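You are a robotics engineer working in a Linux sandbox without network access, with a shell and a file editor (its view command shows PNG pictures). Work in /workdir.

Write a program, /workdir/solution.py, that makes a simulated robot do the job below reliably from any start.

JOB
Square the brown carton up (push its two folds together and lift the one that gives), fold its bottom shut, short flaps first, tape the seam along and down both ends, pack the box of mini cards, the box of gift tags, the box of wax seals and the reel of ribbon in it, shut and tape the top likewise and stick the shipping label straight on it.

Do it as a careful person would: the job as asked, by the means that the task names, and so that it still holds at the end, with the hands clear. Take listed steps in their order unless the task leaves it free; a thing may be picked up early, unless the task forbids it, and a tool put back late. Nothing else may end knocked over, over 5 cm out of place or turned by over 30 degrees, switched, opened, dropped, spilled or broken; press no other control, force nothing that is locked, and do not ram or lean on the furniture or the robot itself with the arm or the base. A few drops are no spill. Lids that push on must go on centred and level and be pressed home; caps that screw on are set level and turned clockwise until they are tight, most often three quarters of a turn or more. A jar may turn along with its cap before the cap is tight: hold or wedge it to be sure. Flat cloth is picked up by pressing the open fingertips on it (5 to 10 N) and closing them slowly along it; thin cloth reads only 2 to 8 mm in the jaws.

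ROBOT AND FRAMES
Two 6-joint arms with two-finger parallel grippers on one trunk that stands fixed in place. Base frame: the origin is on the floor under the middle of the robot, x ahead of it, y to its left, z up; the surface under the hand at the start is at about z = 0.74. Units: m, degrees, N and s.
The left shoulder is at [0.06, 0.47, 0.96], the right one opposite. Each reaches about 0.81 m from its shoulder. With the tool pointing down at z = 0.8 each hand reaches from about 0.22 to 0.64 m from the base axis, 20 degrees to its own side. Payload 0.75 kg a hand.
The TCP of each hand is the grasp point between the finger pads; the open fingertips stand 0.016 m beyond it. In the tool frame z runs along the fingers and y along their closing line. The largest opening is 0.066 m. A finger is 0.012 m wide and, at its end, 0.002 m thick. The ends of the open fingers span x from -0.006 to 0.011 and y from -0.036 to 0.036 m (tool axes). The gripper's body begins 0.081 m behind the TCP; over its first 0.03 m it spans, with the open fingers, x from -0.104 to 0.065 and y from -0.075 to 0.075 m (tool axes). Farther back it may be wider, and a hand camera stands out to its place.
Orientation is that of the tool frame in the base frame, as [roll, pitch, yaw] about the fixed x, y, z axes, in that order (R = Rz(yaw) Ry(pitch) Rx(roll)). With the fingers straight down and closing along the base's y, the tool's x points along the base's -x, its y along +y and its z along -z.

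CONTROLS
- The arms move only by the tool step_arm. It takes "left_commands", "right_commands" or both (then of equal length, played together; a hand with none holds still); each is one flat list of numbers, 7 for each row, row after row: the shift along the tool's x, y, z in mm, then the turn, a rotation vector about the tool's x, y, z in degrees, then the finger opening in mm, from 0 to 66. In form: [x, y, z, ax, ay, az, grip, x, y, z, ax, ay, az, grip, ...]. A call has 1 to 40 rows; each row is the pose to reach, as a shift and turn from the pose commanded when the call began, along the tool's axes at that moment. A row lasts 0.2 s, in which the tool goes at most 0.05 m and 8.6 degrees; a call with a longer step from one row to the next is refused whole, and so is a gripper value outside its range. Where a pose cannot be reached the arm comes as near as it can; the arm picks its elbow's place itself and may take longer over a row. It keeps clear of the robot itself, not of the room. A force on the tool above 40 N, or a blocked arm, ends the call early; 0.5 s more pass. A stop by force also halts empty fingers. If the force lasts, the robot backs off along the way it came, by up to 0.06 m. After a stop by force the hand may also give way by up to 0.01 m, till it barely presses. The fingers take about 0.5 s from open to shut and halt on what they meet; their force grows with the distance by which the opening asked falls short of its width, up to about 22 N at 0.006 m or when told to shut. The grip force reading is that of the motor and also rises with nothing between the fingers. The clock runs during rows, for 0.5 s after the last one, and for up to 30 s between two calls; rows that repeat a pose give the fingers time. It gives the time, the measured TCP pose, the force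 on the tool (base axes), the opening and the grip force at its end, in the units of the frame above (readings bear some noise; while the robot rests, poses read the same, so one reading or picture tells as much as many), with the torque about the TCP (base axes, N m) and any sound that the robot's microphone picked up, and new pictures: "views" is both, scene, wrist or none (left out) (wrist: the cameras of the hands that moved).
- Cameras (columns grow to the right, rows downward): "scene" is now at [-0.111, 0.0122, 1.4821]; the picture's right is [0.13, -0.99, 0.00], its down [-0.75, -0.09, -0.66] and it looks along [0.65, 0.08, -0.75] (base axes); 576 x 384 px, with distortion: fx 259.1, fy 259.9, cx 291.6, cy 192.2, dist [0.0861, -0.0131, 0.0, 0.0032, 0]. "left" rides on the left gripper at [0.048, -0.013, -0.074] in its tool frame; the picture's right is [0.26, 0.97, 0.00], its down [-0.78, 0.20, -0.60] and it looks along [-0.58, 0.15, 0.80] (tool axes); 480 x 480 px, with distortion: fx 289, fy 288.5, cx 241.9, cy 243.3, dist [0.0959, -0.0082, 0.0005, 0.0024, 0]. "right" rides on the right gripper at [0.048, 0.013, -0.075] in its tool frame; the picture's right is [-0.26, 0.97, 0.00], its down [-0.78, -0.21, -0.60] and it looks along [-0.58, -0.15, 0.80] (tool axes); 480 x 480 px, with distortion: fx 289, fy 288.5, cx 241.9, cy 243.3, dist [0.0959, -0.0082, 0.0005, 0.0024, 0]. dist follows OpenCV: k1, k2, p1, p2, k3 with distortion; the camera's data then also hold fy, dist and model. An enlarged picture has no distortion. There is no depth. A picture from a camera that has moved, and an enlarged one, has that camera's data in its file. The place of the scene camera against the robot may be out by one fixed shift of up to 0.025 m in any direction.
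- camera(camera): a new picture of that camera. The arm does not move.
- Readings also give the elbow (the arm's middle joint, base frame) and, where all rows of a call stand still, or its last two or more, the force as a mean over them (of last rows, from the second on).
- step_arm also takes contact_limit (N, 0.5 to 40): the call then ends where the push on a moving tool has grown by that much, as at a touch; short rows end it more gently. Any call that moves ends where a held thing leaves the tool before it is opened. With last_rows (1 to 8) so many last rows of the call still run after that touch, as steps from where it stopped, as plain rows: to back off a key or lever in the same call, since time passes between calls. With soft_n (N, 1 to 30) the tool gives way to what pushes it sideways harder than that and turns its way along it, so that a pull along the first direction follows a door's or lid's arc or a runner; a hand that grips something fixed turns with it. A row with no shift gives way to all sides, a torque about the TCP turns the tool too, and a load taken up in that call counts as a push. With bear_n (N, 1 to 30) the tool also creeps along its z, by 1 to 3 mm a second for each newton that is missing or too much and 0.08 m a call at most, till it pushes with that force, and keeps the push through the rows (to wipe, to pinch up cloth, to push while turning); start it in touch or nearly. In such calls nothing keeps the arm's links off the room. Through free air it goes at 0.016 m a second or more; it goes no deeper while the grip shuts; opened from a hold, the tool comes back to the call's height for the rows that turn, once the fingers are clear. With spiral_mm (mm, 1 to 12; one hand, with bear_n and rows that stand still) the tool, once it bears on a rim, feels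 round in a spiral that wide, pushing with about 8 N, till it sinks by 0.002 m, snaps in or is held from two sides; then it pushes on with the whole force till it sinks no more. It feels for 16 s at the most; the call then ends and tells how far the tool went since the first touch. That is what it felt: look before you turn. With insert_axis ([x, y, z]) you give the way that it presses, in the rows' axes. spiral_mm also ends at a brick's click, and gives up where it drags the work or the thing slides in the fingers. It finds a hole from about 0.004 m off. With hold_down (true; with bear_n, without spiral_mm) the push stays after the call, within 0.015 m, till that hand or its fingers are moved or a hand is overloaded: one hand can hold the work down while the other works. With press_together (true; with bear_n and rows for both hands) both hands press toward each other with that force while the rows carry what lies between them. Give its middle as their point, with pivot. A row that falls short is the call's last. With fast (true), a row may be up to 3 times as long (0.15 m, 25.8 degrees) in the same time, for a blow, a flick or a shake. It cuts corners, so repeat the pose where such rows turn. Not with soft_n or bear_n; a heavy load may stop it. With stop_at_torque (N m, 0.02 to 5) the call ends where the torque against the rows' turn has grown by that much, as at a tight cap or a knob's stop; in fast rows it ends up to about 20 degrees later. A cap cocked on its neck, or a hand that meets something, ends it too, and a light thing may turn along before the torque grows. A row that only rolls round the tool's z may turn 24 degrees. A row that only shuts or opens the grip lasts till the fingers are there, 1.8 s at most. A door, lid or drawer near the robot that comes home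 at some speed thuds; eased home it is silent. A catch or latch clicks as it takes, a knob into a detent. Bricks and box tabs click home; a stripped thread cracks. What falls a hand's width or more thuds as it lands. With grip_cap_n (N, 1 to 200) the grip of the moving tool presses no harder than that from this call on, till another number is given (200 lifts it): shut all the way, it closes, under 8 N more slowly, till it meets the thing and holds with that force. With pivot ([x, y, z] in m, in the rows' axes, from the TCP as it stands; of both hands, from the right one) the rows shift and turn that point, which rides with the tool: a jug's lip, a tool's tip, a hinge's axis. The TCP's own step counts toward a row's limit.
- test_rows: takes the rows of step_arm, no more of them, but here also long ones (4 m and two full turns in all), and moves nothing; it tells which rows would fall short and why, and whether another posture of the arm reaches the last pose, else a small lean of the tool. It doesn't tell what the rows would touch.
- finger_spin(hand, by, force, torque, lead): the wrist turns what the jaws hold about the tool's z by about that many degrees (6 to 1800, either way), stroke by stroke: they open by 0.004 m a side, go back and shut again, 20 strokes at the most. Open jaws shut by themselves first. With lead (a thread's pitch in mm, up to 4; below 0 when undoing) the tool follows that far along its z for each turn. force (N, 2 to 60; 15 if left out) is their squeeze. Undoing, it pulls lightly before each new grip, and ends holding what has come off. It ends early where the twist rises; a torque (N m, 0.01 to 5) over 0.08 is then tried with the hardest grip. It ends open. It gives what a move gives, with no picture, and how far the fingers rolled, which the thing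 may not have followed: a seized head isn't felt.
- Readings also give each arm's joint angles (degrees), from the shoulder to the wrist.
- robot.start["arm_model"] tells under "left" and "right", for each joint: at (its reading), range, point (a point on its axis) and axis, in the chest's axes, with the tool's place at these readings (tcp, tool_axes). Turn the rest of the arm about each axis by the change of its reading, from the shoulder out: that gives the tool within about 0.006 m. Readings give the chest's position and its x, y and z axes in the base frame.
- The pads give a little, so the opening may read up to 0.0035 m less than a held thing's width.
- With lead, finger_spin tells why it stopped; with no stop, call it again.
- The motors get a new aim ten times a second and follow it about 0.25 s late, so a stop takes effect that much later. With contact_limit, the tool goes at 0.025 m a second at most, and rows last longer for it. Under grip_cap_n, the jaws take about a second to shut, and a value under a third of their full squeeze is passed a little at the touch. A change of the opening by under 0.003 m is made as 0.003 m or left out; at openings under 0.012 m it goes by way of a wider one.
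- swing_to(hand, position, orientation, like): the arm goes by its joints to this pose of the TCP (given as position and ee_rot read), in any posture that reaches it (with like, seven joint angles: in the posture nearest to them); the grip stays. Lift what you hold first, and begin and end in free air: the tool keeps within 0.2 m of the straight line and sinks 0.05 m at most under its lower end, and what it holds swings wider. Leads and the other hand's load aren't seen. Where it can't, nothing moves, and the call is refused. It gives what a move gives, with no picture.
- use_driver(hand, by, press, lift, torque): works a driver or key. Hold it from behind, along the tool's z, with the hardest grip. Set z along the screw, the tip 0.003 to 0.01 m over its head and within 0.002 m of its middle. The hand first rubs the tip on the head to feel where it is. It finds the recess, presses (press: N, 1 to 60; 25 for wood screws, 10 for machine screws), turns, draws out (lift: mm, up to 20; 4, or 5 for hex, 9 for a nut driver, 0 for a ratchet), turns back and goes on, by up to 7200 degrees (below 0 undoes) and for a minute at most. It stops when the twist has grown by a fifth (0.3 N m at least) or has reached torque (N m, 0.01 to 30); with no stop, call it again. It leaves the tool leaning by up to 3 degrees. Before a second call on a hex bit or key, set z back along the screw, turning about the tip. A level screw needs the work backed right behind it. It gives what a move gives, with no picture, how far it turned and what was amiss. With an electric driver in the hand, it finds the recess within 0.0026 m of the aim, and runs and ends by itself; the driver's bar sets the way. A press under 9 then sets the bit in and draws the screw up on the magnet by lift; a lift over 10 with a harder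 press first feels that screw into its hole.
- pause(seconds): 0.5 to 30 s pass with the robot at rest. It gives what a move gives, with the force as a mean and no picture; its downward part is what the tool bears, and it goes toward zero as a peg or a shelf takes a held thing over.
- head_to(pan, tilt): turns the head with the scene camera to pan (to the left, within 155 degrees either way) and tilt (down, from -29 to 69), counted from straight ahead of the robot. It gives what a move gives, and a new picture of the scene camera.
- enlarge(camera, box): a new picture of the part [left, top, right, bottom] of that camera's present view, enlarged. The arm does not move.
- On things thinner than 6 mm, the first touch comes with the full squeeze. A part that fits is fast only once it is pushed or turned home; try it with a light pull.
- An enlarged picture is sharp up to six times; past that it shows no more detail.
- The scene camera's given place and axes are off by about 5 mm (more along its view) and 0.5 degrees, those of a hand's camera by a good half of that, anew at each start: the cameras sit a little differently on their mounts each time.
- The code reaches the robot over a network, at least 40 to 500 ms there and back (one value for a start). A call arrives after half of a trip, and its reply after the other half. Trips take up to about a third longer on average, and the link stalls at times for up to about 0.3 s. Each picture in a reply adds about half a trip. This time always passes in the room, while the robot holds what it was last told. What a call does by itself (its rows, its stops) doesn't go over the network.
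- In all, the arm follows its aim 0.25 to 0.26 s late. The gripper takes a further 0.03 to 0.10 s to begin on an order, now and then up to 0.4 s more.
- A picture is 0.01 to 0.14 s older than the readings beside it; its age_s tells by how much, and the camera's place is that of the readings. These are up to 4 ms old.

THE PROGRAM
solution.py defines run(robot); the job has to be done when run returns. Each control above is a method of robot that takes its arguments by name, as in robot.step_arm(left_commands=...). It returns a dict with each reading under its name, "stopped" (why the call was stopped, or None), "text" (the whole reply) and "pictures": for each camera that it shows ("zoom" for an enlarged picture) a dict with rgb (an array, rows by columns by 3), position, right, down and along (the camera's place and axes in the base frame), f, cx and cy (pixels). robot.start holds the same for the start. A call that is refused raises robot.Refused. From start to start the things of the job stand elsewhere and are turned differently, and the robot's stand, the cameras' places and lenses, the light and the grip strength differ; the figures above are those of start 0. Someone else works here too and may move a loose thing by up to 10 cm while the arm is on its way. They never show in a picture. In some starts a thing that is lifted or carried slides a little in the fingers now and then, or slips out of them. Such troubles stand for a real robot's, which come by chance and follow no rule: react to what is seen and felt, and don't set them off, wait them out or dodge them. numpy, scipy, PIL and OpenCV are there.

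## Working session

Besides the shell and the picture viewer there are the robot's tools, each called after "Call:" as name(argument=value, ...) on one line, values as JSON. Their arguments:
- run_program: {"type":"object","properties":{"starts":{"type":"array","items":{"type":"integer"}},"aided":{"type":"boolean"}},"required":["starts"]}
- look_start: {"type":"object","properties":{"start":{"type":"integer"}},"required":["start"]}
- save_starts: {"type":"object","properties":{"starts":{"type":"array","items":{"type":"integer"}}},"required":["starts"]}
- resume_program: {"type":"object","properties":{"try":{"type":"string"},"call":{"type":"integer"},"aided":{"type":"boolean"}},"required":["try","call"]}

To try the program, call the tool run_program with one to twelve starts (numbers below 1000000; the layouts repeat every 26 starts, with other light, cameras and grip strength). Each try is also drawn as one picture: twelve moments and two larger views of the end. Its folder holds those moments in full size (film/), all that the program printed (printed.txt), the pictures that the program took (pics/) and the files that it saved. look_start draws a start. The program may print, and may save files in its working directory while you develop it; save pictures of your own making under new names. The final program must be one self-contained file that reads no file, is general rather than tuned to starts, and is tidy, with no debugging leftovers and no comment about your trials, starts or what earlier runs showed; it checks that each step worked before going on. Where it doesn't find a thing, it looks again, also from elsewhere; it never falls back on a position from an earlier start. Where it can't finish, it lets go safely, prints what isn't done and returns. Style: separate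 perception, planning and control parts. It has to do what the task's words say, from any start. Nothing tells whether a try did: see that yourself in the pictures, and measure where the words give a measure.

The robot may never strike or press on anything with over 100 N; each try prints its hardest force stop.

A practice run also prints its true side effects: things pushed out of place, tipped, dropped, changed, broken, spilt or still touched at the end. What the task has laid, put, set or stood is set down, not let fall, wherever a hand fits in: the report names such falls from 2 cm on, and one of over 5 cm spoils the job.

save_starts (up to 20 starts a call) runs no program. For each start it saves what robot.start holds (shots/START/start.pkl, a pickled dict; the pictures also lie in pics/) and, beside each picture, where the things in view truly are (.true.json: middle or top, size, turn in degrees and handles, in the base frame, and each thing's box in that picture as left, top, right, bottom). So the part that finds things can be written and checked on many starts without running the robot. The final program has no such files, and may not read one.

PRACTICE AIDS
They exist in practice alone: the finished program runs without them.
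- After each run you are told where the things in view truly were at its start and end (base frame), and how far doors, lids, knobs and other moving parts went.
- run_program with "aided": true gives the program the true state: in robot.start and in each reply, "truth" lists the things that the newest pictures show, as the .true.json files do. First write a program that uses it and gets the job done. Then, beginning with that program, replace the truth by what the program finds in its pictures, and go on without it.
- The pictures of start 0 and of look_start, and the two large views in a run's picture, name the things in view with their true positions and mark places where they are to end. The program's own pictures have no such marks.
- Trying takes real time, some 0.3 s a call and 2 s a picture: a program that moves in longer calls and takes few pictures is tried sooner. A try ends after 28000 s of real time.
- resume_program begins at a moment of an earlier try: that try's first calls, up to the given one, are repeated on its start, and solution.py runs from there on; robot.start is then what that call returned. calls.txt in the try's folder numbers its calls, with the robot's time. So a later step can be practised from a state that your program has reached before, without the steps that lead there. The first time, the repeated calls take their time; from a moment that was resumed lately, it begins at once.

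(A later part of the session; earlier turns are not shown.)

```bash
cd /workdir && cat dev/job.py
```

```text
class Skill:
    """A part of the job."""

    def __init__(self, world):
        self.world, self.rig = world, world.rig

    def persist(self, action, tries=3):
        """Does something; after a trouble, it clears the hands and begins again."""
        for _ in range(tries - 1):
            try:
                return action()
            except Trouble as trouble:  #R except Trouble:
                print(f'#{self.rig.n} TROUBLE', trouble, where())  #D
                self.rig.withdraw()
        return action()


class Calibrating(Skill):
    def calibrate(self):
        """Learns the errors of joints and cameras from pictures of the flat carton."""
        rig, world = self.rig, self.world
        rig.calibration = Calibration()
        place, view = world.see_flat()
        sights = [('scene', view, None, sight_flat(view, place))]
        for side in SIDES:
            for pose in calibration_poses(side, vec(*place[:2], TABLE)):
                with contextlib.suppress(Refusal):
                    rig.swing(side, pose)
                    rig.call('pause', seconds=0.5)
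                    view = world.eyes.hand(side)
                    sights.append((side, view, rig.joints(side), sight_flat(view, place)))
            rig.park(side)
        if norm((world.see_flat()[0] - place) * (1, 1, 0.003)) > 0.003:
            raise Trouble('the flat carton does not lie still')
        _, miss = rig.calibration.fit([sight for sight in sights if sight[3] is not None], place)
        print('calibration', miss, [s[3] is not None for s in sights], rig.calibration.zero, rig.calibration.mount)  #D
        if miss > 0.002:
            raise Trouble('the cameras and arms could not be calibrated')
        for side in SIDES:
            rig.swing(side, parked(side))

    def run(self):
        self.persist(self.calibrate)


class Handling(Skill):
    """Moves the goods."""

    def take(self, name, side, hold):
        """Tells whether the good was where it had been seen, and is in the hand now."""
        rig, top = self.rig, self.world.goods[name]
        pose = top @ grasp(*hold)
        rig.swing(side, raised(side, backed(pose, 0.07)), pose)
        rig.go({side: backed(pose, 0.07)}, grip=66)
        rig.settle(side)
        score, seen = find_good(self.world.eyes.hand(side), name, near=top.p)
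        turn = wrap(yaw_of(seen) - yaw_of(top), 180)
        print(f'#{rig.n} hand', name, side, hold, round(float(score), 2), mm(seen.p - top.p), round(turn, 1))  #D
        if score > 0.3 and norm(seen.p - top.p) < 0.015 and abs(turn) < 10:
            pose = level(*seen.p, yaw_of(top) + turn) @ grasp(*hold)
            rig.go({side: backed(pose, 0.028)}, speed=0.1)
            rig.settle(side)
            rig.go({side: pose}, speed=0.05)
            rig.jaws(side, 0)
            print('   width', rig.width(side))  #D
            if abs(rig.width(side) + 0.002 - GOODS[name][0][1]) > 0.005:
                rig.jaws(side, 66)
        rig.go({side: [backed(pose, 0.06), raised(side, backed(pose, 0.06))]}, speed=0.12)
        return rig.holds(side)

    def set_down(self, side, pose, height):
        """Lowers what the hand holds from a height to its place, and lets go."""
        rig, over = self.rig, raised(side, pose, height)
        rig.swing(side, raised(side, pose), over, pose)
        rig.go({side: over}, speed=0.1)
        rig.settle(side)
        if not rig.holds(side):
            raise Slipped('what the hand held has left it')
        rig.go({side: pose}, speed=0.06)
        rig.jaws(side, 1000 * rig.width(side) + 9)
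        rig.go({side: [backed(pose, 0.03), over, raised(side, pose)]}, speed=0.1)

    def drag(self, ways):
        """Presses the shut fingertips on something and takes it along."""
        rig = self.rig
        for s, way in ways.items():
            rig.swing(s, raised(s, way[0]), *way)
        rig.go({s: way[0].shifted(0.02 * Z) for s, way in ways.items()}, grip=0)
        rig.settle(*ways)
        rig.go({s: [pose.shifted(-0.009 * Z) for pose in way] for s, way in ways.items()}, speed=0.05)
        rig.go({s: [way[-1].shifted(0.03 * Z), raised(s, way[-1])] for s, way in ways.items()}, speed=0.12)

    def shift(self, name, carton, room):
        """Makes the next move that brings a good out of a room and within easy reach. Tells whether there was one."""
        world = self.world
        errand = Errand(name, world.goods[name], world.obstacles(name) + carton, room, world.bare).plan()
        if errand:
            kind, (side, *move) = errand
            print(f'#{self.rig.n}', kind, name, side, f3((move[1] if kind == 'carry' else move[0][-1]).p))  #D
            if kind == 'drag':
                self.drag({side: move[0]})
            elif self.take(name, side, move[0]):
                self.set_down(side, move[1].shifted(0.001 * Z), 0.81)
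            self.rig.park()
        return bool(errand)


class Squaring(Handling):
    def __init__(self, world):
        super().__init__(world)
        self.lifts, self.radius = itertools.cycle((-0.001, -0.0025, 0, -0.0015, 0.001, -0.003)), FACE

    def make_room(self):
        """Moves goods out of the way, and slides the flat carton to where both hands can work on it."""
        world, stuck = self.world, set()
        world.tools = tool_blocks(world.see_gun(), world.see_label())
        for _ in range(16):
            place = world.see_flat()[0]
            world.see_goods()
            way, in_way = plan_squaring(place, world.goods, world.tools)
            print(f'#{self.rig.n} flat', f3(place), '->', f3(way[-1]), in_way)  #D
            awkward = [name for name, top in world.goods.items() if name not in stuck and not packing_grasp(name, top, [DECK] + world.tools)]
            for name in sorted(in_way, key=lambda name: -world.goods[name].p[1]) + awkward:
                if self.shift(name, [flat_block(place)], working_room(way)):
                    break
                stuck.add(name)
            else:
                if len(way) == 1:
                    world.front, world.corner = front_of(place), 2.0
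                    return
                self.drag(plan_slide(way))
        raise Trouble('no room could be made for the carton')

    def reach_folds(self, right, pitch):
        """Sets the left fingertips against the near fold, and the right ones at a pose."""
        rig, front, corner = self.rig, self.world.front, self.world.corner
        rig.swing('left', stop_pose(front, 0.02, 0.12, pitch), *(stop_pose(front, 0, 0, steep) for steep in (pitch, 48, 38)))
        rig.swing('right', right.shifted(0.1 * Z), *(lift_pose(front, angle) for angle in range(0, 151, 15)))
        self.world.see_lying(corner)
        if norm(self.world.front.p - front.p) > 0.008:
            raise Trouble('the carton does not lie still')
        rig.go({'left': stop_pose(front, 0.004, 0.016, pitch), 'right': right.shifted(0.012 * Z)}, grip=50)
        rig.settle(*SIDES)
        rig.go({'left': stop_pose(front, 0.004, -0.004, pitch), 'right': right}, speed=0.04)
        self.world.front = front

    def lift_fold(self):
        """Pushes the two folds of the flat carton together, and lifts the one that gives."""
        rig, front, lift = self.rig, self.world.front, next(self.lifts)
        self.reach_folds(fold_pose(front, 0, -0.012, lift), 73)
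        rig.go({'right': fold_pose(front, 0, -0.003, lift)}, speed=0.04)
        rig.settle('right', within=0.0012)
        rig.show('near', ['right'])  #D
        rig.go({'right': [fold_pose(front, 0, 0.007, lift), fold_pose(front, 0, 0.016, lift + 0.003)]}, speed=0.03)
        rig.show('pushed', ['right'])  #D
        rig.go({'right': [fold_pose(front, *step) for step in ((7, 0.017), (10, 0.024), (15, 0.03))]}, speed=0.04)
        self.world.see_lying(3, 24, 36, 48)
        if self.world.corner < 20:
            raise Trouble('the fold does not rise')

    def meet_fold(self):
        """Sets the fingertips on the raised fold of a carton that has sprung part of the way back."""
        front, angle = self.world.front, self.world.corner + 1.4 + 400 * next(self.lifts)
        self.reach_folds(lift_pose(front, angle, SHORT + 0.02), 73)
        self.rig.settle('right', within=0.0012)
        self.rig.go({'right': [lift_pose(front, angle, SHORT + 0.002), lift_pose(front, angle + 1.2, SHORT - 0.01)]}, speed=0.03)

    def sweep(self, angles):
        """Takes the fold round through these angles, bearing on it no harder than is needed to keep the carton down."""
        for angle in angles:
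            self.rig.go({'right': lift_pose(self.world.front, angle, self.radius)}, speed=0.055)
            print('    sweep', round(angle), mm(self.radius), mm(radius_of(self.world.front, self.rig.pose('right'))), self.rig.force('right'))  #D
            self.radius = max(self.radius + max(0.0004 * (norm(self.rig.force('right')) - 22), -0.003), FACE)

    def raise_walls(self):
        rig, world = self.rig, self.world
        self.radius = max(radius_of(world.front, rig.pose('right')) - 0.005, FACE)
        self.sweep(np.arange(64, world.corner + 3, -8)[::-1])
        world.see_lying(52, 64)
        if world.corner < 56:
            raise Trouble('the walls do not rise')
        rig.go({'left': stop_pose(world.front, -0.002, 0, 38)})

    def bend_creases(self):
        """Swings the walls past square, and holds them there for so long that they stay square."""
        rig, world, angle = self.rig, self.world, WIDEST + 2
        self.sweep((72, 82, 92))
        world.see_lying(80, 92)
        if world.corner < 83:
            raise Trouble('the walls do not follow the hand')
        self.sweep((102, 112, 122))
        rig.go({'left': [stop_pose(world.front, 0.05, 0.03, 38), stop_pose(world.front, 0.11, 0.15, 38)]})
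        world.see_lying(112, 124)
        for _ in range(3):
            self.sweep([angle])
            world.see_lying(124, 135)
            if world.corner > WIDEST - 1:
                break
            angle += min(1 + WIDEST - world.corner, 6)
        rig.call('pause', seconds=5)
        back = [lift_pose(world.front, a, self.radius + 0.008) for a in np.linspace(angle - 5, 70, 7)]
        rig.go({'right': back + [lift_pose(world.front, 45, 0.22), lift_pose(world.front, 45, 0.22).shifted(0.08 * Z)]}, speed=0.12)
        rig.park('right', 'left')
        world.see_lying(78, 90)

    def square(self):
        world = self.world
        try:
            if world.front is not None:
                world.see_lying()
        except Trouble:
            world.front = None
        if world.front is None or world.corner < 7:
            self.make_room()
            self.lift_fold()
            self.raise_walls()
        elif world.corner < 62:
            self.meet_fold()
            self.raise_walls()
        elif world.corner < 88:
            self.reach_folds(lift_pose(world.front, world.corner - 14), 38)
            self.radius = FACE
        if world.corner < 88:
            self.bend_creases()
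        if world.corner < 88:
            raise Trouble('the carton does not stay square')

    def stand_up(self):
        """Takes the squared carton by a flap and stands it upside down on the site."""
        rig, world = self.rig, self.world
        self.square()
        start = lying_carton(*world.front.p[:2], yaw_of(world.front), world.corner).pose
        poses = standing_up(start.shifted(SHORT / 2 * cos(world.corner) * start.R[:, 0]), SITE)
        before, way, after = pinch_ways(poses)
        rig.swing('left', *before, *way)
        rig.go({'left': before[1:]}, grip=45)
        rig.settle('left')
        rig.go({'left': way[0]}, speed=0.08)
        rig.jaws('left', 0)
        rig.show('pinch', ['left'])  #D
        if not rig.holds('left'):
            raise Trouble('the flap is not between the fingers')
        rig.go({'left': way[1:]}, speed=0.1)
        rig.settle('left')
        rig.go({'left': after[0]}, speed=0.04)
        rig.jaws('left', 30)
        rig.go({'left': after[1:]})
        rig.park('left')
        world.expect_standing(SITE, upright=False)
        world.see_standing(spread=4)

    def run(self):
        self.persist(self.stand_up, 10)


class Placing(Skill):
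    """Moves the standing carton."""

    def carry(self, steps):
        """Takes the carton between the shut fingertips of both hands, moves it through their steps and lets go."""
        rig = self.rig
        wide, come, ways, leave = 0.04 - 0.06 * sin(min(*self.world.flaps[1::2], 0)), {}, {}, {}
        for s in SIDES:
            come[s], ways[s], leave[s] = wall_ways(s, steps[s], wide)
            if slack(s, *come[s][1:], *ways[s]) < 0:
                raise Trouble('the carton is out of reach')
        for s in SIDES:
            rig.swing(s, *come[s], *ways[s])
            rig.go({s: come[s][1:]}, grip=0)
        rig.settle(*SIDES)
        rig.go({s: ways[s][0] for s in SIDES}, speed=0.03)
        rig.go({s: ways[s][1:-1] for s in SIDES}, speed=0.07, spin=28)
        carry_note(self.world, 'carried')  #D
        with contextlib.suppress(Stopped):
            rig.go({s: ways[s][-1] for s in SIDES}, speed=0.04)
        carry_note(self.world, 'down')  #D
        rig.go({s: leave[s][0] for s in SIDES}, speed=0.04, grip=12)
        carry_note(self.world, 'left')  #D
        rig.go({s: leave[s][1:] for s in SIDES})
        rig.park()

    def centre(self, site, leeway):
        """Brings the carton to a site, unless it has been seen near enough to it."""
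        world = self.world
        for _ in range(3):
            if norm(world.rim.p[:2] - site[:2]) < leeway and abs(yaw_of(world.rim) - site[2]) < 350 * leeway:
                return
            self.carry(moving_over(world.rim, site))
            world.rim, leeway = rim_of(site, world.upright), leeway + 0.003
            world.see_standing(spread=4)


class Folding(Placing):
    def push_short_flaps(self):
        """Pushes both short flaps in at once; they spring half of the way back."""
        rig, world = self.rig, self.world
        world.see_standing()
        self.centre(PACKING_SITE if world.upright else SITE, 0.035)
        rim, start = world.rim, min(world.flaps[1], world.flaps[3], 0)
        for s in SIDES:
            rig.swing(s, short_flap_pose(rim, s, start, 0.14, 0.06), *(short_flap_pose(rim, s, a) for a in (start, 45, 90)))
        rig.go({s: short_flap_pose(rim, s, start, gap=0.025) for s in SIDES}, grip=0)
        rig.settle(*SIDES)
        rig.go({s: [short_flap_pose(rim, s, a) for a in np.linspace(start, 88, 7)] for s in SIDES}, speed=0.05)
        rig.go({s: [short_flap_pose(rim, s, a) for a in (70, 40)] + [short_flap_pose(rim, s, 0, 0.13, 0.05)] for s in SIDES}, speed=0.1)
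        rig.park()
        world.see_standing((world.flaps[0], 48, world.flaps[2], 48), world.flaps)
        if min(world.flaps[1], world.flaps[3]) < 25:
            raise Trouble('the short flaps do not fold')

    def crease(self, side):
        """Folds a short flap against its wall between the jaws, so that it stays down."""
< truncated lines 313-370 >
...t': way[0].shifted(0.05 * Z)}, grip=44)
            rig.settle('right')
            if norm(find_gun(world.eyes.close_up(gun.p, 0.2), gun.p)[1] @ ROLL - gun @ ROLL) < 0.005:
                rig.go({'right': way[0]}, speed=0.05)
                rig.jaws('right', 0)
                if abs(rig.width('right') - 0.022) < 0.004:
                    if self.home is None or norm(gun.p - self.home.p) > 0.03:
                        self.home = gun
                    return rig.go({'right': way[1:]}, speed=0.1)
                rig.jaws('right', 44)
            rig.go({'right': way[0].shifted(0.15 * Z)})
            rig.park('right')
        raise Trouble('the tape gun could not be taken')

    def swing_gun(self):
        """Tilts the hand until the gun has swung to the angle that suits taping."""
        pitch = 27
        for _ in range(4):
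            self.rig.go({'right': gun_shown(pitch)}, spin=25)
            angle = self.world.see_grip()[1]
            if not 3 < angle < 39:
                break
            pitch = max(pitch + angle - 43, -12)
        self.rig.go({'right': gun_shown(90 - angle)}, spin=25)
        self.grip, angle = self.world.see_grip()
        if not 33 < angle < 58:
            raise Trouble('the tape gun does not sit well in the hand')

    def put_gun(self):
        """Stands the gun on its nose where that lay, and lets it swing down between the fingers."""
        rig = self.rig
        for _ in range(3):
            with contextlib.suppress(Stopped):
                if rig.goal('right').p[2] < 1.09:
                    rig.go({'right': raised('right', rig.goal('right'), 1.1)}, speed=0.08)
        rig.go({'right': [gun_shown(pitch) for pitch in (60, 100, 62)]}, spin=30)
        grip, angle = self.world.see_grip()
        top = np.clip(angle + 50, 25, 75)
        way = [gun_lifted(self.home, top * t, 78 + (top - angle - 78) * t, grip @ PINCH) for t in np.linspace(1, 0, 15)]
        rig.go({'right': [way[0].shifted(0.1 * Z), way[0].shifted(0.02 * Z)]}, spin=25)
        rig.settle('right')
        rig.go({'right': [pose.shifted(-0.002 * Z) for pose in way]}, speed=0.08, spin=25)
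        rig.jaws('right', 44)
        rig.go({'right': way[-1].shifted(0.12 * Z)}, speed=0.12)
        rig.park('right')

    def roller_to(self, *places, **options):
        """Moves the gun through these places, and tells what was heard on the way."""
        self.rig.heard = ''
        self.rig.go({'right': [gun_pose(self.world.rim, *place) @ self.grip for place in places]}, **options)
        return self.rig.heard

    def roller_height(self, hand):
        """How high the roller's axle is above the carton's upper face, with the hand at this pose."""
        return (hand @ self.grip.inv() @ ROLLER - self.world.rim.p)[2] - CARD

    def climb_edge(self, lag):
        """Takes the roller from the near wall on to the flaps. Tells whether the tape has stayed in one piece."""
        for up, along in ((0.021 + lag, -0.089), (0.028 + lag, -0.0855), (0.035 + lag, -0.082)):
            self.roller_to((-0.088, 0.008 + lag), (-0.088, up), speed=0.02, spin=10, rest=1)
            heard = self.roller_to((along - 0.001, up), (along, *ON_SEAM), speed=0.025)
            tape_note(self, 'landed %.3f' % lag)  #D
            if self.roller_height(self.rig.pose('right')) > 0:
                return 'snap' not in heard + self.roller_to((-0.05, *ON_SEAM), speed=0.025)
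        raise Trouble('the tape gun does not get over the edge')

    def tape_near_end(self):
        """Rolls the tape up the near wall and over its edge, pressing harder each time, until it is heard to come off the roll."""
        rig, square = self.rig, (0, 0, 88.5 - self.world.corner, 0)
        self.roller_to((0, 0.05, 3, -0.11), (-0.15, 0.05, 3, -0.06), (-0.14, 0.015, *square), (-0.13, -0.056, *square))
        rig.settle('right')
        for bend in (8, 12, 16, 19):
            self.roller_to((-0.112, -0.056, *square), (-0.104, -0.056, *square, bend), speed=0.04, spin=12)
            tape_note(self, 'in %d' % bend)  #D
            if 'rip' in self.roller_to((-0.104, -0.03, *square, bend + 1), speed=0.02):
                lag = np.clip(self.roller_height(rig.goal('right')) - self.roller_height(rig.pose('right')), 0, 0.014)
                self.roller_to((-0.104, -0.013 + lag, *square, bend + 3), speed=0.02)
                if self.climb_edge(lag) or bend > 12:
                    return
                self.roller_to((-0.06, 0.035), (-0.135, 0.035), (-0.135, 0, *square), speed=0.08)
            self.roller_to((-0.12, -0.03, *square), speed=0.04, spin=12)
        raise Trouble('the tape does not stick')

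    def tape_along(self):
        """Rolls the tape along the seam, after the left hand has made way."""
        rig, rim = self.rig, self.world.rim
        rig.go({'left': [hold_pose(rim, 0.045, 0, 0.02), hold_pose(rim, 0.03, 0.06, 0.03, -70), hold_pose(rim, 0, 0.055, 0.02, -75)]}, speed=0.08)
        rig.go({'left': hold_pose(rim, 0, 0.055, -0.03, -75)}, speed=0.05)
        self.roller_to((0.1, *ON_SEAM), speed=0.03)

    def tape_far_end(self):
        """Presses the tape to the far wall, harder until it is heard, rolls it down, and tilts the gun until its blade cuts."""
        turn = 92.5 - self.world.corner
        self.roller_to((0.104, -0.008), (0.104, 0.016), speed=0.03)
        self.roller_to((0.11, 0.018, 20), (0.118, 0.018, 45), (0.128, 0.014, 70, 0, turn), (0.126, -0.002, 70, 0, turn), speed=0.04, spin=20)
        self.rig.settle('right', within=0.003)
        for along, up in ((0.093, -0.001), (0.083, 0.002), (0.073, 0.005)):
            if 'rip' in self.roller_to((along, up, 70, 0, turn), speed=0.025):
                break
        tape_note(self, 'pressed %.3f' % along)  #D
        self.roller_to((along, -0.03, 70, 0, turn), speed=0.02)
        tape_note(self, 'down')  #D
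        self.roller_to((0.1, -0.04, 45, 0, turn), (0.1, -0.046, 28, 0, turn), speed=0.03, spin=18)
        self.roller_to((0.145, -0.046, 25, 0, turn), (0.16, 0.08, 3), speed=0.06, spin=20)

    def seal(self):
        rig, world = self.rig, self.world
        world.see_standing(world.flaps, SHUT, *((a, 92, b, 92) for a, b in itertools.product((-50, 0, 45), repeat=2)), favour=0.02)
        self.centre(TAPING_SITE, 0.013)
        self.fold_long_flaps()
        self.pick_gun()
        try:
            self.swing_gun()
            self.tape_near_end()
            self.tape_along()
            self.tape_far_end()
        finally:
            if rig.holds('right'):
                self.put_gun()
        rig.go({'left': [rig.goal('left').shifted(0.06 * Z), hold_pose(world.rim, 0, 0.07, 0.08, -75)]})
        rig.park('left')
        world.see_standing(SHUT, (45, 92, 45, 92), spread=3)
        if min(world.flaps) < 85:
            raise Trouble('the tape does not hold the flaps')

    def run(self):
        for _ in range(3):
            self.persist(self.seal, 4)
            if self.world.see_tape() > 0.03:
                return
        raise Flaw('the tape does not run down both ends')


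class Turning(Placing):
    def turn_over(self):
        world = self.world
        world.see_which_way_up()
        if not world.upright:
            self.centre(TURNING_SITE, 0.014)
            self.carry(turning_over(world.rim))
            world.upright = True
            world.see_which_way_up()
        if not world.upright:
            raise Trouble('the carton has not turned over')

    def spread_flaps(self, long, angle):
        """Bends two of the top flaps outward, to make room for a hand."""
        rig, world = self.rig, self.world
        world.see_standing()
        self.centre(PACKING_SITE, 0.022)
        ways = {s: [spread_pose(world.rim, s, long, a) for a in np.linspace(0, angle, 8)] for s in SIDES}
        starts = {s: spread_pose(world.rim, s, long, 0, 0.022 if long else 0.034) for s in SIDES}
        for s in SIDES:
            rig.swing(s, raised(s, ways[s][3], 0.98), starts[s], *ways[s])
        rig.go({s: [starts[s].shifted(0.06 * Z), starts[s].shifted(0.035 * Z)] for s in SIDES}, grip=0)
        rig.settle(*SIDES)
        rig.go({s: [starts[s]] + ways[s] for s in SIDES}, speed=0.05)
        rig.go({s: [ways[s][5], ways[s][3], raised(s, ways[s][3], 0.98)] for s in SIDES}, speed=0.1)
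        rig.park()
        world.see_standing((-55 * long, -35) * 2, world.flaps)
        if max(world.flaps[1 - long::2]) > -15:
            raise Trouble('the top flaps do not spread')

    def run(self):
        self.persist(self.turn_over)
        self.persist(lambda: self.spread_flaps(False, 80))
        self.persist(lambda: self.spread_flaps(True, 118))


class Packing(Handling, Placing):
    def pack(self, name):
        world = self.world
        for _ in range(6):
            self.rig.park()
            world.see_standing()
            self.centre(PACKING_SITE, 0.035)
            world.see_goods()
            choice = packing_grasp(name, world.goods[name], world.obstacles(name), world.rim)
            if choice is None:
                carton = open_carton_blocks(world.rim)
                if not self.shift(name, carton, carton):
                    raise Trouble('the %s is out of reach' % name)
            elif self.take(name, *choice):
                self.set_down(choice[0], packing_pose(world.rim, name, choice[0], choice[1][1]), 0.9)
                del world.goods[name]
                return self.rig.park()
        raise Trouble('the %s could not be taken' % name)

    def run(self):
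        for name in GOODS:
            self.persist(lambda: self.pack(name), 4)
        self.world.see_standing()  #D
        goods_note(self.world)  #D


class Labelling(Placing):
    def __init__(self, world):
        super().__init__(world)
        self.depths, self.in_hand = itertools.cycle((-0.037, -0.031, -0.034)), False

    def dab(self, *places):
        rim = self.world.rim
        self.rig.go({'left': [dab_pose(rim, along, up) for along in places for up in (0.012, -0.009, -0.009, 0.012)]}, speed=0.06)

    def pinch(self, label, pitch):
        """Shuts the fingers on the label's free end and lets that bend up; nearer to the end, if they meet the feeder's lip."""
        rig, depth = self.rig, next(self.depths)
        for back in (0, 0.005, 0.01):
            with contextlib.suppress(Stopped):
                rig.go({'right': label_pinch(label, depth - back, -0.003, pitch)}, speed=0.05, grip=12 + 0.55 * pitch)
                rig.settle('right')
                rig.jaws('right', 0)
                rig.show('label', ['right'])  #D
                rig.go({'right': label_pinch(label, depth - back, (back - depth - 0.016) * sin(pitch), pitch)}, speed=0.05, rest=1)
                rig.show('label', ['right'])  #D
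                if rig.width('right') < 0.0015:
                    return
            with contextlib.suppress(Stopped):
                rig.jaws('right', 12 + 0.55 * pitch)
        raise Trouble('the label could not be taken')

    def fetch(self):
        """Draws the label off its feeder by its free end, and brings it over the carton."""
        self.centre(label_site(self.world.see_label()), 0.02)
        rig, rim, label = self.rig, self.world.rim, self.world.see_label()
        pitch = label_pitch(label, self.world.see_gun())
        high, before, *out = (label_pinch(label, *step, pitch) for step in ((-0.12, 0.12), (-0.08, 0.012), (-0.075, 0.01), (-0.13, 0.04), (-0.15, 0.13)))
        way = [out[-1].toward(label_pose(rim, 0.05, 0.12), t) for t in np.linspace(0, 1, 7)]
        print('pitch', pitch, slack('right', high, before, *way, label_pose(rim, 0.03, 0)))  #D
        rig.swing('right', high, label_pinch(label, -0.03, 0, pitch), *way, label_pose(rim, 0.03, 0))
        rig.go({'right': before}, grip=12 + 0.55 * pitch)
        rig.settle('right')
        self.pinch(label, pitch)
        self.in_hand = True
        rig.go({'right': out[:2]}, speed=0.04)
        rig.go({'right': way}, speed=0.12)

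    def lay(self):
        """Lays the label on the carton, holds it there while the right hand lets go, and dabs it down."""
        rig, rim = self.rig, self.world.rim
        rig.go({'right': label_pose(rim, 0.019, 0.07)}, speed=0.12)
        rig.settle('right')
        label_note(self.world, 'hover')  #D
        rig.swing('left', dab_pose(rim, -0.07, 0.1), dab_pose(rim, 0.04, 0))
        rig.go({'left': dab_pose(rim, -0.06, 0.03)}, grip=36)
        rig.settle('left')
        self.in_hand = False
        rig.go({'right': [label_pose(rim, *step) for step in ((0.019, 0.045), (0.027, 0.032), (0.032, 0.018))]}, speed=0.04)
        self.dab(-0.04)
        rig.go({'right': label_pose(rim, 0.035, 0.006)}, speed=0.05)
        rig.go({'left': [dab_pose(rim, -0.01, 0.018), dab_pose(rim, -0.01, -0.008)]}, speed=0.05)
        rig.jaws('right', 8)
        rig.go({'right': label_pose(rim, 0.075, 0.01)}, speed=0.03)
        rig.go({'right': label_pose(rim, 0.13, 0.08), 'left': dab_pose(rim, -0.01, 0.018)}, speed=0.1)
        rig.park('right')
        self.dab(*np.linspace(-0.04, 0.04, 5))
        rig.jaws('left', 4)
        self.dab(*np.linspace(0.04, -0.04, 5))
        rig.go({'left': dab_pose(rim, -0.06, 0.1)})
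        rig.park()

    def stick(self):
        """Returns by how many degrees the label is askew."""
        world = self.world
        world.see_standing(SHUT, spread=3)
        if self.in_hand:
            self.rig.swing('right', label_pose(world.rim, 0.05, 0.14), label_pose(world.rim, 0.03, 0))
        else:
            self.fetch()
        self.lay()
        world.see_standing(SHUT, spread=3)
        score, label = find_stuck_label(world.eyes.close_up(world.rim.p, 0.14), world.rim)
        print('stuck', score, mm(world.rim.inv() @ label.p), yaw_of(label) - yaw_of(world.rim))  #D
        label_note(world, 'end')  #D
        if score < 0.5:
            raise Trouble('the label is not on the carton')
        return abs(wrap(yaw_of(label) - yaw_of(world.rim), 180))

    def run(self):
        if self.persist(self.stick) > 8:
            raise Flaw('the label sticks askew')


def stages(world):
    folding, taping = Folding(world), Taping(world)
    return [('getting ready', Calibrating(world)), ('squaring the carton', Squaring(world)),
            ('folding the short bottom flaps', folding), ('shutting and taping the bottom', taping),
            ('turning the carton upright', Turning(world)), ('packing', Packing(world)),
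            ('folding the short top flaps', folding), ('shutting and taping the top', taping), ('labelling', Labelling(world))]


def run(robot):
    rig = Rig(robot)
    todo = stages(World(rig))
    while todo:
        name, skill = todo[0]
        try:
            skill.run()
        except Flaw as flaw:
            print('Not well done: %s (%s).' % (name, flaw))
        except Trouble as trouble:
            rig.withdraw()
            print('Stopped, as %s. Not done: %s.' % (trouble, ', '.join(name for name, _ in todo)))
            return
        del todo[0]
```

```bash
cd /workdir && cat dev/base.py dev/shapes.py
```

```text
import contextlib
import itertools

import numpy as np
import cv2
from scipy.ndimage import map_coordinates
from scipy.optimize import least_squares, minimize
from scipy.spatial.transform import Rotation

X, Y, Z = np.eye(3)
TABLE = 0.74


class Trouble(Exception):
    """A step has not worked."""


class Refusal(Trouble):
    """The robot has turned a call down."""


class Stopped(Trouble):
    """An arm has not got to the end of its move."""


class Slipped(Stopped):
    """What a hand held has left it."""


class Flaw(Trouble):
    """A step has not worked well, but the job can go on."""


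def vec(*a):
    return np.array(a, float)


def unit(v):
    v = np.asarray(v, float)
    return v / np.linalg.norm(v)


def rot(axis, degrees):
    return from_rotvec(unit(axis) * degrees)


def rotvec(R):
    return np.degrees(Rotation.from_matrix(R).as_rotvec())


def from_rotvec(v):
    return cv2.Rodrigues(np.radians(np.asarray(v, float)))[0]


def cos(degrees):
    return np.cos(np.radians(degrees))


def sin(degrees):
    return np.sin(np.radians(degrees))


def norm(v):
    return np.linalg.norm(v, axis=-1)


def ramp(x, low, high):
    return np.clip((x - low) / (high - low), 0, 1)


def wrap(a, period=360.0):
    return (a + period / 2) % period - period / 2


def heading(degrees):
    return vec(cos(degrees), sin(degrees), 0)


def bearing(v):
    return np.degrees(np.arctan2(v[1], v[0]))


def tool_axes(z, x=None, y=None):
    """Tool orientation with the fingers along z and x (or y) as near as can be to the given way."""
    z = unit(z)
    if x is not None:
        y = unit(np.cross(z, x))
    else:
        y = unit(y - z * (np.asarray(y) @ z))
    return np.column_stack([np.cross(y, z), y, z])


class Pose:
    def __init__(self, p, R=None):
        self.p = np.array(p, float)
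        self.R = np.eye(3) if R is None else np.array(R, float)

    def __matmul__(self, other):
        if isinstance(other, Pose):
            return Pose(self.p + self.R @ other.p, self.R @ other.R)
        return self.p + np.asarray(other, float) @ self.R.T

    def inv(self):
        return Pose(-self.R.T @ self.p, self.R.T)

    def shifted(self, d):
        return Pose(self.p + d, self.R)

    def turned(self, axis, degrees, about=None):
        R = rot(axis, degrees)
        about = self.p if about is None else about
        return Pose(about + R @ (self.p - about), R @ self.R)

    def toward(self, other, s):
        return Pose(self.p + s * (other.p - self.p), self.R @ from_rotvec(s * rotvec(self.R.T @ other.R)))

    def __repr__(self):
        return 'P(%s z%s x%s)' % (np.round(self.p, 4), np.round(self.R[:, 2], 3), np.round(self.R[:, 0], 3))


def nudge(x):
    """The pose of a small shift (m) and turn (degrees), given as six numbers."""
    return Pose(x[:3], from_rotvec(x[3:]))


def level(x, y, z, yaw):
    return Pose(vec(x, y, z), rot(Z, yaw))


def yaw_of(pose):
    return bearing(pose.R[:, 0])


SIDES = ('left', 'right')
SHOULDER = {'left': vec(0.06, 0.47, 0.9601), 'right': vec(0.06, -0.47, 0.9601)}
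SIGN = {'left': -1.0, 'right': 1.0}
UPPER, UPPER_BEND, FORE, HAND, STRETCH = 0.3059, 11.3, 0.30, 0.1997, 0.598
LIMITS = np.array([[-175, 175], [-104, 70], [2, 178], [-175, 175], [-105, 126], [-175, 175]], float)
TIP, TIP_HALF = vec(0.0025, 0, 0.016), 0.0065


def chain(side, q):
    """The elbow, the wrist and the tool's pose for joint angles q (the six that move)."""
    s = SIGN[side]
    R1 = rot(Z, s * q[0])
    elbow = SHOULDER[side] + R1 @ rot(Y, q[1] + UPPER_BEND) @ (UPPER * Z)
    R3 = R1 @ rot(Y, q[1] + q[2])
    wrist = elbow + R3 @ (FORE * Z)
    R6 = R3 @ rot(Z, s * q[3]) @ rot(Y, q[4]) @ rot(Z, s * q[5])
    return elbow, wrist, Pose(wrist + HAND * R6[:, 2], R6)


def reach_of(side, pose):
    """From the shoulder to the wrist."""
    return pose.p - HAND * pose.R[:, 2] - SHOULDER[side]


def solve(side, pose, like=None):
    """Joint angles for a tool pose, with the wrist bent the way that is nearest to like."""
    s, w = SIGN[side], reach_of(side, pose)
    d = np.clip(norm(w), 0.05, STRETCH)
    lean = np.degrees(np.arctan2(np.hypot(w[0], w[1]), w[2]) - np.arccos((UPPER ** 2 + d * d - FORE ** 2) / (2 * UPPER * d)))
    bend = 180 - np.degrees(np.arccos((UPPER ** 2 + FORE ** 2 - d * d) / (2 * UPPER * FORE)))
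    q0, q1, q2 = s * bearing(w), lean - UPPER_BEND, bend + UPPER_BEND
    M = (rot(Z, s * q0) @ rot(Y, q1 + q2)).T @ pose.R
    q3, q5 = s * bearing(M[:2, 2]), s * bearing(vec(-M[2, 0], M[2, 1]))
    q4 = np.degrees(np.arccos(np.clip(M[2, 2], -1, 1)))
    if like is not None and abs(wrap(q3 - like[3])) > 90:
        q3, q4, q5 = wrap(q3 + 180), -q4, wrap(q5 + 180)
    return vec(q0, q1, q2, q3, q4, q5)


def posture(side, poses):
    """The better of the wrist's two ways through these poses: its slack and the first joint angles.

    Slack is degrees to the nearest joint limit, or as many half millimetres to full stretch."""
    ways = []
    for q in (np.zeros(6), vec(0, 0, 0, 180, 0, 0)):
        path = []
        for pose in poses:
            q = solve(side, pose, q)
            path.append(path[-1] + wrap(q - path[-1]) if path else q)
        ways.append((np.minimum(path - LIMITS[:, 0], LIMITS[:, 1] - path).min(0), path[0]))
    margins, q = max(ways, key=lambda way: min(way[0][3:].min(), 40) - 0.01 * abs(way[1][3]))
    return min(margins.min(), min(2000 * (STRETCH - norm(reach_of(side, pose))) for pose in poses)), q


def slack(side, *poses):
    return posture(side, poses)[0]


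def pointing(pitch, azimuth, roll=0.0):
    """Tool orientation with the fingers dipped by pitch toward azimuth; at no roll the hand's camera is underneath."""
    return rot(Z, azimuth) @ rot(Y, 90 + pitch) @ rot(Z, roll)


def tip_at(point, R):
    return Pose(point - R @ TIP, R)


LONG, SHORT, DEEP, FLAP, CARD = 0.2, 0.14, 0.1, 0.07, 0.003
SHORT_FLAP, LONG_FLAP, SHUT = {'left': 3, 'right': 1}, {'left': 0, 'right': 2}, (90, 92, 90, 92)


class Carton:
    """The carton: x runs along the long walls, y to the front wall, z to the top. Flap angles count inward."""

    def __init__(self, pose, corner=90.0, bottom=(0, 0, 0, 0), top=(0, 0, 0, 0)):
        self.pose, self.corner, self.bottom, self.top = pose, corner, np.array(bottom, float), np.array(top, float)

    def faces(self):
        """The outer faces of the four walls, bottom flaps and top flaps, each as a corner and two edges."""
        across = heading(-self.corner)
        faces = np.zeros((3, 4, 3, 3))
        walls = ((X, -SHORT / 2 * across, LONG), (across, LONG / 2 * X, SHORT),
                 (-X, SHORT / 2 * across, LONG), (-across, -LONG / 2 * X, SHORT))
        for i, (along, middle, length) in enumerate(walls):
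            out = np.cross(Z, along)
            hinge, width, flap = (DEEP / 2, 0.198, 0.0705) if length == LONG else (DEEP / 2 - CARD, 0.134, 0.072)
            faces[0, i] = middle + CARD * out - (length / 2 + 0.002) * along - hinge * Z, (length + 0.004) * along, 2 * hinge * Z
            for k, (end, fold) in enumerate(((-Z, self.bottom[i]), (Z, self.top[i]))):
                c, s = np.cos(np.radians(fold)), np.sin(np.radians(fold))
                root = middle + CARD * (c * out + max(s, 0) * end) + hinge * end
                faces[k + 1, i] = root - width / 2 * along, width * along, flap * (c * end - s * out)
        faces = faces.reshape(12, 3, 3) @ self.pose.R.T
        faces[:, 0] += self.pose.p
        return faces


def cast(faces, origin, rays):
    """For each ray the nearest face that it meets (-1 for none) and its distance."""
    corner, u, v = faces.transpose(1, 0, 2)
    normal = np.cross(u, v)
    duals = np.linalg.inv(np.stack([u, v, normal], -1))
    far = ((corner - origin) * normal).sum(1) / (rays @ normal.T + 1e-15)
    a, b = (((origin - corner) * d).sum(1) + far * (rays @ d.T) for d in (duals[:, 0], duals[:, 1]))
    far = np.where((far > 0) & (a >= 0) & (a <= 1) & (b >= 0) & (b <= 1), far, 9.0)
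    nearest = far.min(1)
    return np.where(nearest < 9, far.argmin(1), -1), nearest


def rim(faces, count=12):
    """Points round the edges of the faces, with the edges' directions and their faces' numbers."""
    t = (np.arange(count) + 0.7) / (count + 0.4)
    a, b = np.concatenate([t, t, 0 * t, 0 * t + 1]), np.concatenate([0 * t, 0 * t + 1, t, t])
    points = faces[:, None, 0] + a[:, None] * faces[:, None, 1] + b[:, None] * faces[:, None, 2]
    return points.reshape(-1, 3), np.repeat(faces[:, 1:], 2 * count, 1).reshape(-1, 3), np.repeat(np.arange(len(faces)), 4 * count)


def match_edges(view, faces, reach):
    """Looks across each visible edge of the card for the edge in the picture, up to reach (m) away."""
    points, ways, owner = rim(faces)
    px, scale = view.project(points), view.scale(points)
    tangent = view.project(points + 0.01 * ways) - px
    tangent /= np.linalg.norm(tangent, axis=1, keepdims=True) + 1e-9
    normal = tangent[:, ::-1] * [1, -1]
    distance = np.linalg.norm(points - view.pose.p, axis=1)
    sides = [cast(faces, view.pose.p, view.rays(px + s * 0.003 * scale[:, None] * normal)) for s in (-1, 1)]
    (face_a, _), (face_b, _) = sides
    open_view = cast(faces, view.pose.p, (points - view.pose.p) / distance[:, None])[1] > distance - 0.004
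    planes = np.cross(faces[:, 1], faces[:, 2])
    planes /= np.linalg.norm(planes, axis=1, keepdims=True)
    outline = (face_a < 0) != (face_b < 0)
    bend = (face_a >= 0) & (face_b >= 0) & ((np.abs((planes[face_a] * planes[face_b]).sum(1)) < 0.85)
                                            | (np.abs(sides[0][1] - sides[1][1]) > 0.03) & (face_a != face_b))
    inside = (px > 3).all(1) & (px < np.array(view.light.shape[::-1]) - 4).all(1)
    use = np.flatnonzero(open_view & inside & (outline | bend) & ((face_a == owner) | (face_b == owner)))
    normal = np.where((face_a < 0)[:, None], -normal, normal)[use]
    step = np.maximum(0.5, reach * scale[use] / 14)
    offsets = np.arange(-17, 18) * step[:, None]
    grid = px[use, None, None] + offsets[..., None, None] * normal[:, None, None] \
        + np.arange(-2, 3)[:, None] * (0.0012 * scale[use, None] * tangent[use])[:, None, None]
    strip = view.sample(view.colours, grid).mean(2)
    card, light = card_like(strip), np.nan_to_num(strip[..., 0], nan=-3)
    before, after = (lambda a: (a[:, :-6] + a[:, 1:-5] + a[:, 2:-4]) / 3), (lambda a: (a[:, 4:-2] + a[:, 5:-1] + a[:, 6:]) / 3)
    outer = (before(card) - after(card)) * ramp(light[:, 6:], -1.1, -0.8)
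    inner = np.tanh(np.abs(before(light) - after(light)) / 0.25) * np.minimum(before(card), after(card))
    score = np.where(outline[use, None], outer, inner) * (1 - 0.3 * np.linspace(-1, 1, 29) ** 2)
    near = np.abs(np.arange(29) - score.argmax(1)[:, None]) <= 3
    peak = near * np.maximum(score - 0.6 * score.max(1, keepdims=True), 0) + 1e-9 * near
    found = (peak * offsets[:, 3:-3]).sum(1) / peak.sum(1)
    weight = ramp(score.max(1), 0.12, 0.5) * np.where(outline[use], 1.0, 0.6)
    return use, normal, px[use] + found[:, None] * normal, weight, scale[use]


def fit_faces(views, build, start, spread, reaches=(0.03, 0.02, 0.012, 0.007, 0.004)):
    """Varies the numbers of build until its faces lie on the card's edges. Returns them and the share of edge that fits."""
    start, spread = np.array(start, float), np.array(spread, float)
    x = start.copy()
    for reach in reaches:
        matches = [match_edges(view, build(x), reach) for view in views]

        def misses(x):
            points = rim(build(x))[0]
            return np.concatenate([((view.project(points[use]) - px) * normal).sum(1) / scale
                                   for view, (use, normal, px, _, scale) in zip(views, matches)])

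        weight = np.concatenate([m[3] for m in matches])
        slopes = np.column_stack([(misses(x + 0.01 * s) - misses(x - 0.01 * s)) / 0.02 for s in np.diag(spread)])
        miss, move = misses(x), np.zeros(len(x))
        for width in np.geomspace(reach, reach / 5, 6):
            w = weight / (1 + ((miss + slopes @ move) / width) ** 2) ** 2 / 0.004 ** 2
            move = np.linalg.solve(slopes.T @ (w[:, None] * slopes) + np.eye(len(x)), (start - x) / spread - slopes.T @ (w * miss))
        x = x + move * spread
    fits = (weight > 0.2) & (np.abs(misses(x)) < 0.0025)
    return x, fits.sum() / max(len(fits), 1)
```

```bash
cd /workdir && cat dev/world.py && sed -n 310,372p dev/job.py
```

```text
class World:
    """What is known of the things on the table, and the looks that keep it up to date."""

    def __init__(self, rig):
        self.rig, self.eyes = rig, Eyes(rig)
        self.goods, self.tools, self.bare = dict.fromkeys(GOODS), [], None
        self.front, self.corner = None, 0.0
        self.rim, self.upright, self.flaps = None, False, np.zeros(4)

    def see_flat(self):
        """The flat carton's place, and the view that shows it."""
        self.rig.park()
        place = find_flat(self.eyes.scene())
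        if place is None:
            raise Trouble('the flat carton is not to be seen')
        view = self.eyes.close_up(vec(*place[:2], TABLE), 0.2)
        return fit_flat(view, place)[0], view

    def fit_carton(self, build, starts, spread, favour=0.0):
        """The numbers of the carton that build makes, fitted from the best of the starts; another than the first has to be better by favour.

        With the hands out of the way, a carton that is not where it should be is looked for round about."""
        free = all(map(self.rig.is_parked, SIDES))
        starts, fits = np.array(starts, float), []
        for again in range(1 + free):
            if again:
                starts[:, :3] = search_faces(self.eyes.scene(), lambda x: build(x).faces(), starts[0])[:3]
            view = self.eyes.close_up(build(starts[0]).pose.p + 0.015 * Z, 0.18)
            fits += [fit_faces([view], lambda x: build(x).faces(), start, spread) for start in starts]
            x, share = max(fits, key=lambda fit: fit[1] + favour * (fit is fits[0]))
            note(self, 'lying' if len(x) == 4 else 'standing', x, share, [round(float(f[1]), 2) for f in fits] * (1 < len(fits) < 5))  #D
            if share > 0.56:
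                return x
        if share < (0.5 if free or len(x) == 4 else 0.3):
            raise Trouble('the carton is not as it should be')
        return x

    def see_lying(self, *corners):
        """Finds the front wall and the corner's angle of the lying carton, whose corner is near one of those given."""
        starts = [(*self.front.p[:2], yaw_of(self.front), corner) for corner in corners or (self.corner, *range(3, 110, 12))]
        x = self.fit_carton(lambda x: lying_carton(*x), starts, (0.015, 0.015, 5, 12))
        self.front, self.corner = level(x[0], x[1], TABLE, x[2]), x[3]

    def expect_standing(self, place, upright):
        self.upright, self.flaps = upright, np.zeros(4)
        self.rim = rim_of(place, upright)

    def see_standing(self, *guesses, spread=10, favour=0.0):
        """Finds the rim, the corner and the upper flaps of the standing carton, whose flaps are near one of the guesses."""
        starts = [(*self.rim.p[:2], yaw_of(self.rim), 90, *flaps) for flaps in guesses or [self.flaps]]
        x = self.fit_carton(lambda x: standing_carton(self.upright, *x), starts, (0.015, 0.015, 6, 5) + (spread,) * 4, favour)
        self.rim, self.corner, self.flaps = rim_of(x, self.upright), x[3], x[4:]

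    def see_which_way_up(self):
        """Finds the carton, with its bottom shut and its top open, standing as it is thought to or else the other way up."""
        place, first = (*self.rim.p[:2], yaw_of(self.rim)), self.upright
        for upright in (first, not first):
            with contextlib.suppress(Trouble):
                self.expect_standing(place, upright)
                return self.see_standing(np.zeros(4) if upright else SHUT, spread=4)
        self.expect_standing(place, first)
        raise Trouble('the carton does not stand')

    def see_from_hand(self, side, pose):
        self.rig.swing(side, pose)
        self.rig.jaws(side, 66)
        view = self.eyes.hand(side)
        self.rig.park(side)
        return view

    def seek(self, name, find, radius, least, *spots):
        """Finds a tool with the scene camera, or else with the right hand's camera over these spots of the table."""
        _, pose = find(self.eyes.scene())
        score, pose = find(self.eyes.close_up(pose.p, radius), pose.p)
        for spot in spots:
            if score < least and not self.rig.holds('right'):
                score, pose = find(self.see_from_hand('right', over_view('right', spot)), spot)
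        print(name, round(float(score), 2), f3(pose.p[:2]), round(yaw_of(pose), 1))  #D
        if score < least:
            raise Trouble('the %s is not to be seen' % name)
        return pose

    def see_gun(self):
        return self.seek('tape gun', find_gun, 0.2, 0.4, vec(0.52, -0.3, TABLE), vec(0.45, -0.42, TABLE))

    def see_label(self):
        return self.seek('label', find_label, 0.12, 0.45, vec(0.66, -0.26, TABLE))

    def see_grip(self):
        """The hand's pose on the gun that it holds, and its angle to the handle."""
        hand = self.rig.pose('right')
        score, grip = fit_held_gun(self.eyes.close_up(hand.p - 0.09 * Z, 0.17), hand)
        print(f'#{self.rig.n} grip', round(score, 2), grip)  #D
        return grip_on_gun(*grip), grip[0]

    def see_tape(self):
        """How far the shorter end of the tape runs down its wall."""
        near = near_leg(self.eyes.close_up(self.rim.p, 0.15), self.rim, self.corner)
        far = far_leg(self.see_from_hand('right', far_wall_view(self.rim)), self.rim, self.corner)
        print(f'#{self.rig.n} leg', mm(near), mm(far))  #D
        return min(near, far)

    def see_goods(self):
        """Finds the goods that are not packed yet, and the bare table between them."""
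        self.bare = bare_table(self.eyes.scene())
        found = dict.fromkeys(self.goods, (0, None))
        for y in (0.17, -0.2):
            missing = [name for name in found if found[name][0] < 0.7]
            view = self.eyes.close_up(vec(0.45, y, TABLE), 0.28) if missing else None
            found.update({name: max(found[name], find_good(view, name), key=lambda f: f[0]) for name in missing})
        spots = [np.clip(top.p, (0.5, -0.2, TABLE), (0.6, 0.25, TABLE)) for name, top in self.goods.items() if top and found[name][0] < 0.55]
        for spot in spots + [vec(0.54, 0.08, TABLE), vec(0.54, -0.06, TABLE), vec(0.35, 0.2, TABLE)]:
            side, missing = 'left' if spot[1] > 0 else 'right', [name for name in found if found[name][0] < 0.55]
            view = self.see_from_hand(side, over_view(side, spot)) if missing else None
            found.update({name: max(found[name], find_good(view, name, near=spot), key=lambda f: f[0]) for name in missing})
        print(f'#{self.rig.n} goods', [(round(float(score), 2), f3(top.p[:2]), round(yaw_of(top))) for score, top in found.values()])  #D
        for name, (score, top) in found.items():
            if score < 0.45:
                raise Trouble('the %s is not to be seen' % name)
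            self.goods[name] = top

    def obstacles(self, name):
        return [DECK] + self.tools + [good_block(other, top) for other, top in self.goods.items() if other != name]



    def crease(self, side):
        """Folds a short flap against its wall between the jaws, so that it stays down."""
        rig, world, flap = self.rig, self.world, SHORT_FLAP[side]
        rig.swing(side, pliers_pose(world.rim, side, 0.1))
        rig.go({side: pliers_pose(world.rim, side, 0.06)}, grip=46)
        rig.settle(side)
        rig.go({side: pliers_pose(world.rim, side, -0.036)}, speed=0.05)
        rig.show('pliers', [side])  #D
        for opening in (25, 15, 15, 46):
            rig.jaws(side, opening)
        rig.go({side: pliers_pose(world.rim, side, 0.1)}, speed=0.1)
        rig.park(side)
        world.see_standing(*(np.where(np.arange(4) == flap, angle, world.flaps) for angle in (92, 46)), favour=0.075)
        if world.flaps[flap] < 82:
            raise Trouble('a short flap does not stay down')

    def fold_long_flaps(self):
        """Pushes both long flaps down, and leaves the left hand holding them across the seam."""
        rig, world = self.rig, self.world
        rim = world.rim
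        ways = {s: long_flap_way(rim, s, min(world.flaps[LONG_FLAP[s]], 0)) for s in SIDES}
        for s in SIDES:
            rig.swing(s, *ways[s])
        rig.go({s: ways[s][1] for s in SIDES}, grip=0)
        rig.settle(*SIDES)
        rig.go({s: ways[s][2:] for s in SIDES}, speed=0.05)
        world.flaps = vec(45, 92, 45, 92)
        world.see_standing((85, 92, 85, 92), spread=8)
        if norm(world.rim.p - rim.p) > 0.005:
            rim = world.rim
            rig.go({s: [long_flap_pose(rim, s, *step) for step in LONG_FOLD[s][2:]] for s in SIDES}, speed=0.05)
        rig.go({'left': [long_flap_pose(rim, 'left', 0.045, 0.03), long_flap_pose(rim, 'left', 0.03, 0.065)]}, speed=0.1)
        rig.go({'left': hold_pose(rim, 0.045, 0.018, 0.052)}, grip=66)
        rig.settle('left')
        rig.go({'left': [hold_pose(rim, 0.045, *step) for step in ((0.012, 0.036), (0.002, 0.018), (-0.002, -0.028))]}, speed=0.05)
        rig.go({'right': [long_flap_pose(rim, 'right', 0.04, 0.025), long_flap_pose(rim, 'right', -0.06, 0.1)]}, speed=0.1)
        rig.park('right')
        world.see_standing(SHUT, spread=3)
        if min(world.flaps) < 82:
            raise Trouble('the long flaps do not shut')

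    def run(self):
        self.persist(self.push_short_flaps)
        for side in SIDES:
            self.persist(lambda: self.crease(side))


class Taping(Folding):
    def __init__(self, world):
        super().__init__(world)
        self.home, self.grip = None, None

    def pick_gun(self):
        rig, world = self.rig, self.world
        for _ in range(3):
            gun = world.see_gun()
            way = [gun_lifted(gun, rise, 80 - 0.35 * rise) for rise in range(0, 41, 10)]
            way += [Pose(way[-1].p + up * Z, gun.R @ pointing(56, 0)) for up in (0.06, 0.17)]
            rig.swing('right', way[0].shifted(0.15 * Z), *way)
            rig.go({'right': way[0].shifted(0.05 * Z)}, grip=44)
            rig.settle('right')
            if norm(find_gun(world.eyes.close_up(gun.p, 0.2), gun.p)[1] @ ROLL - gun @ ROLL) < 0.005:
```

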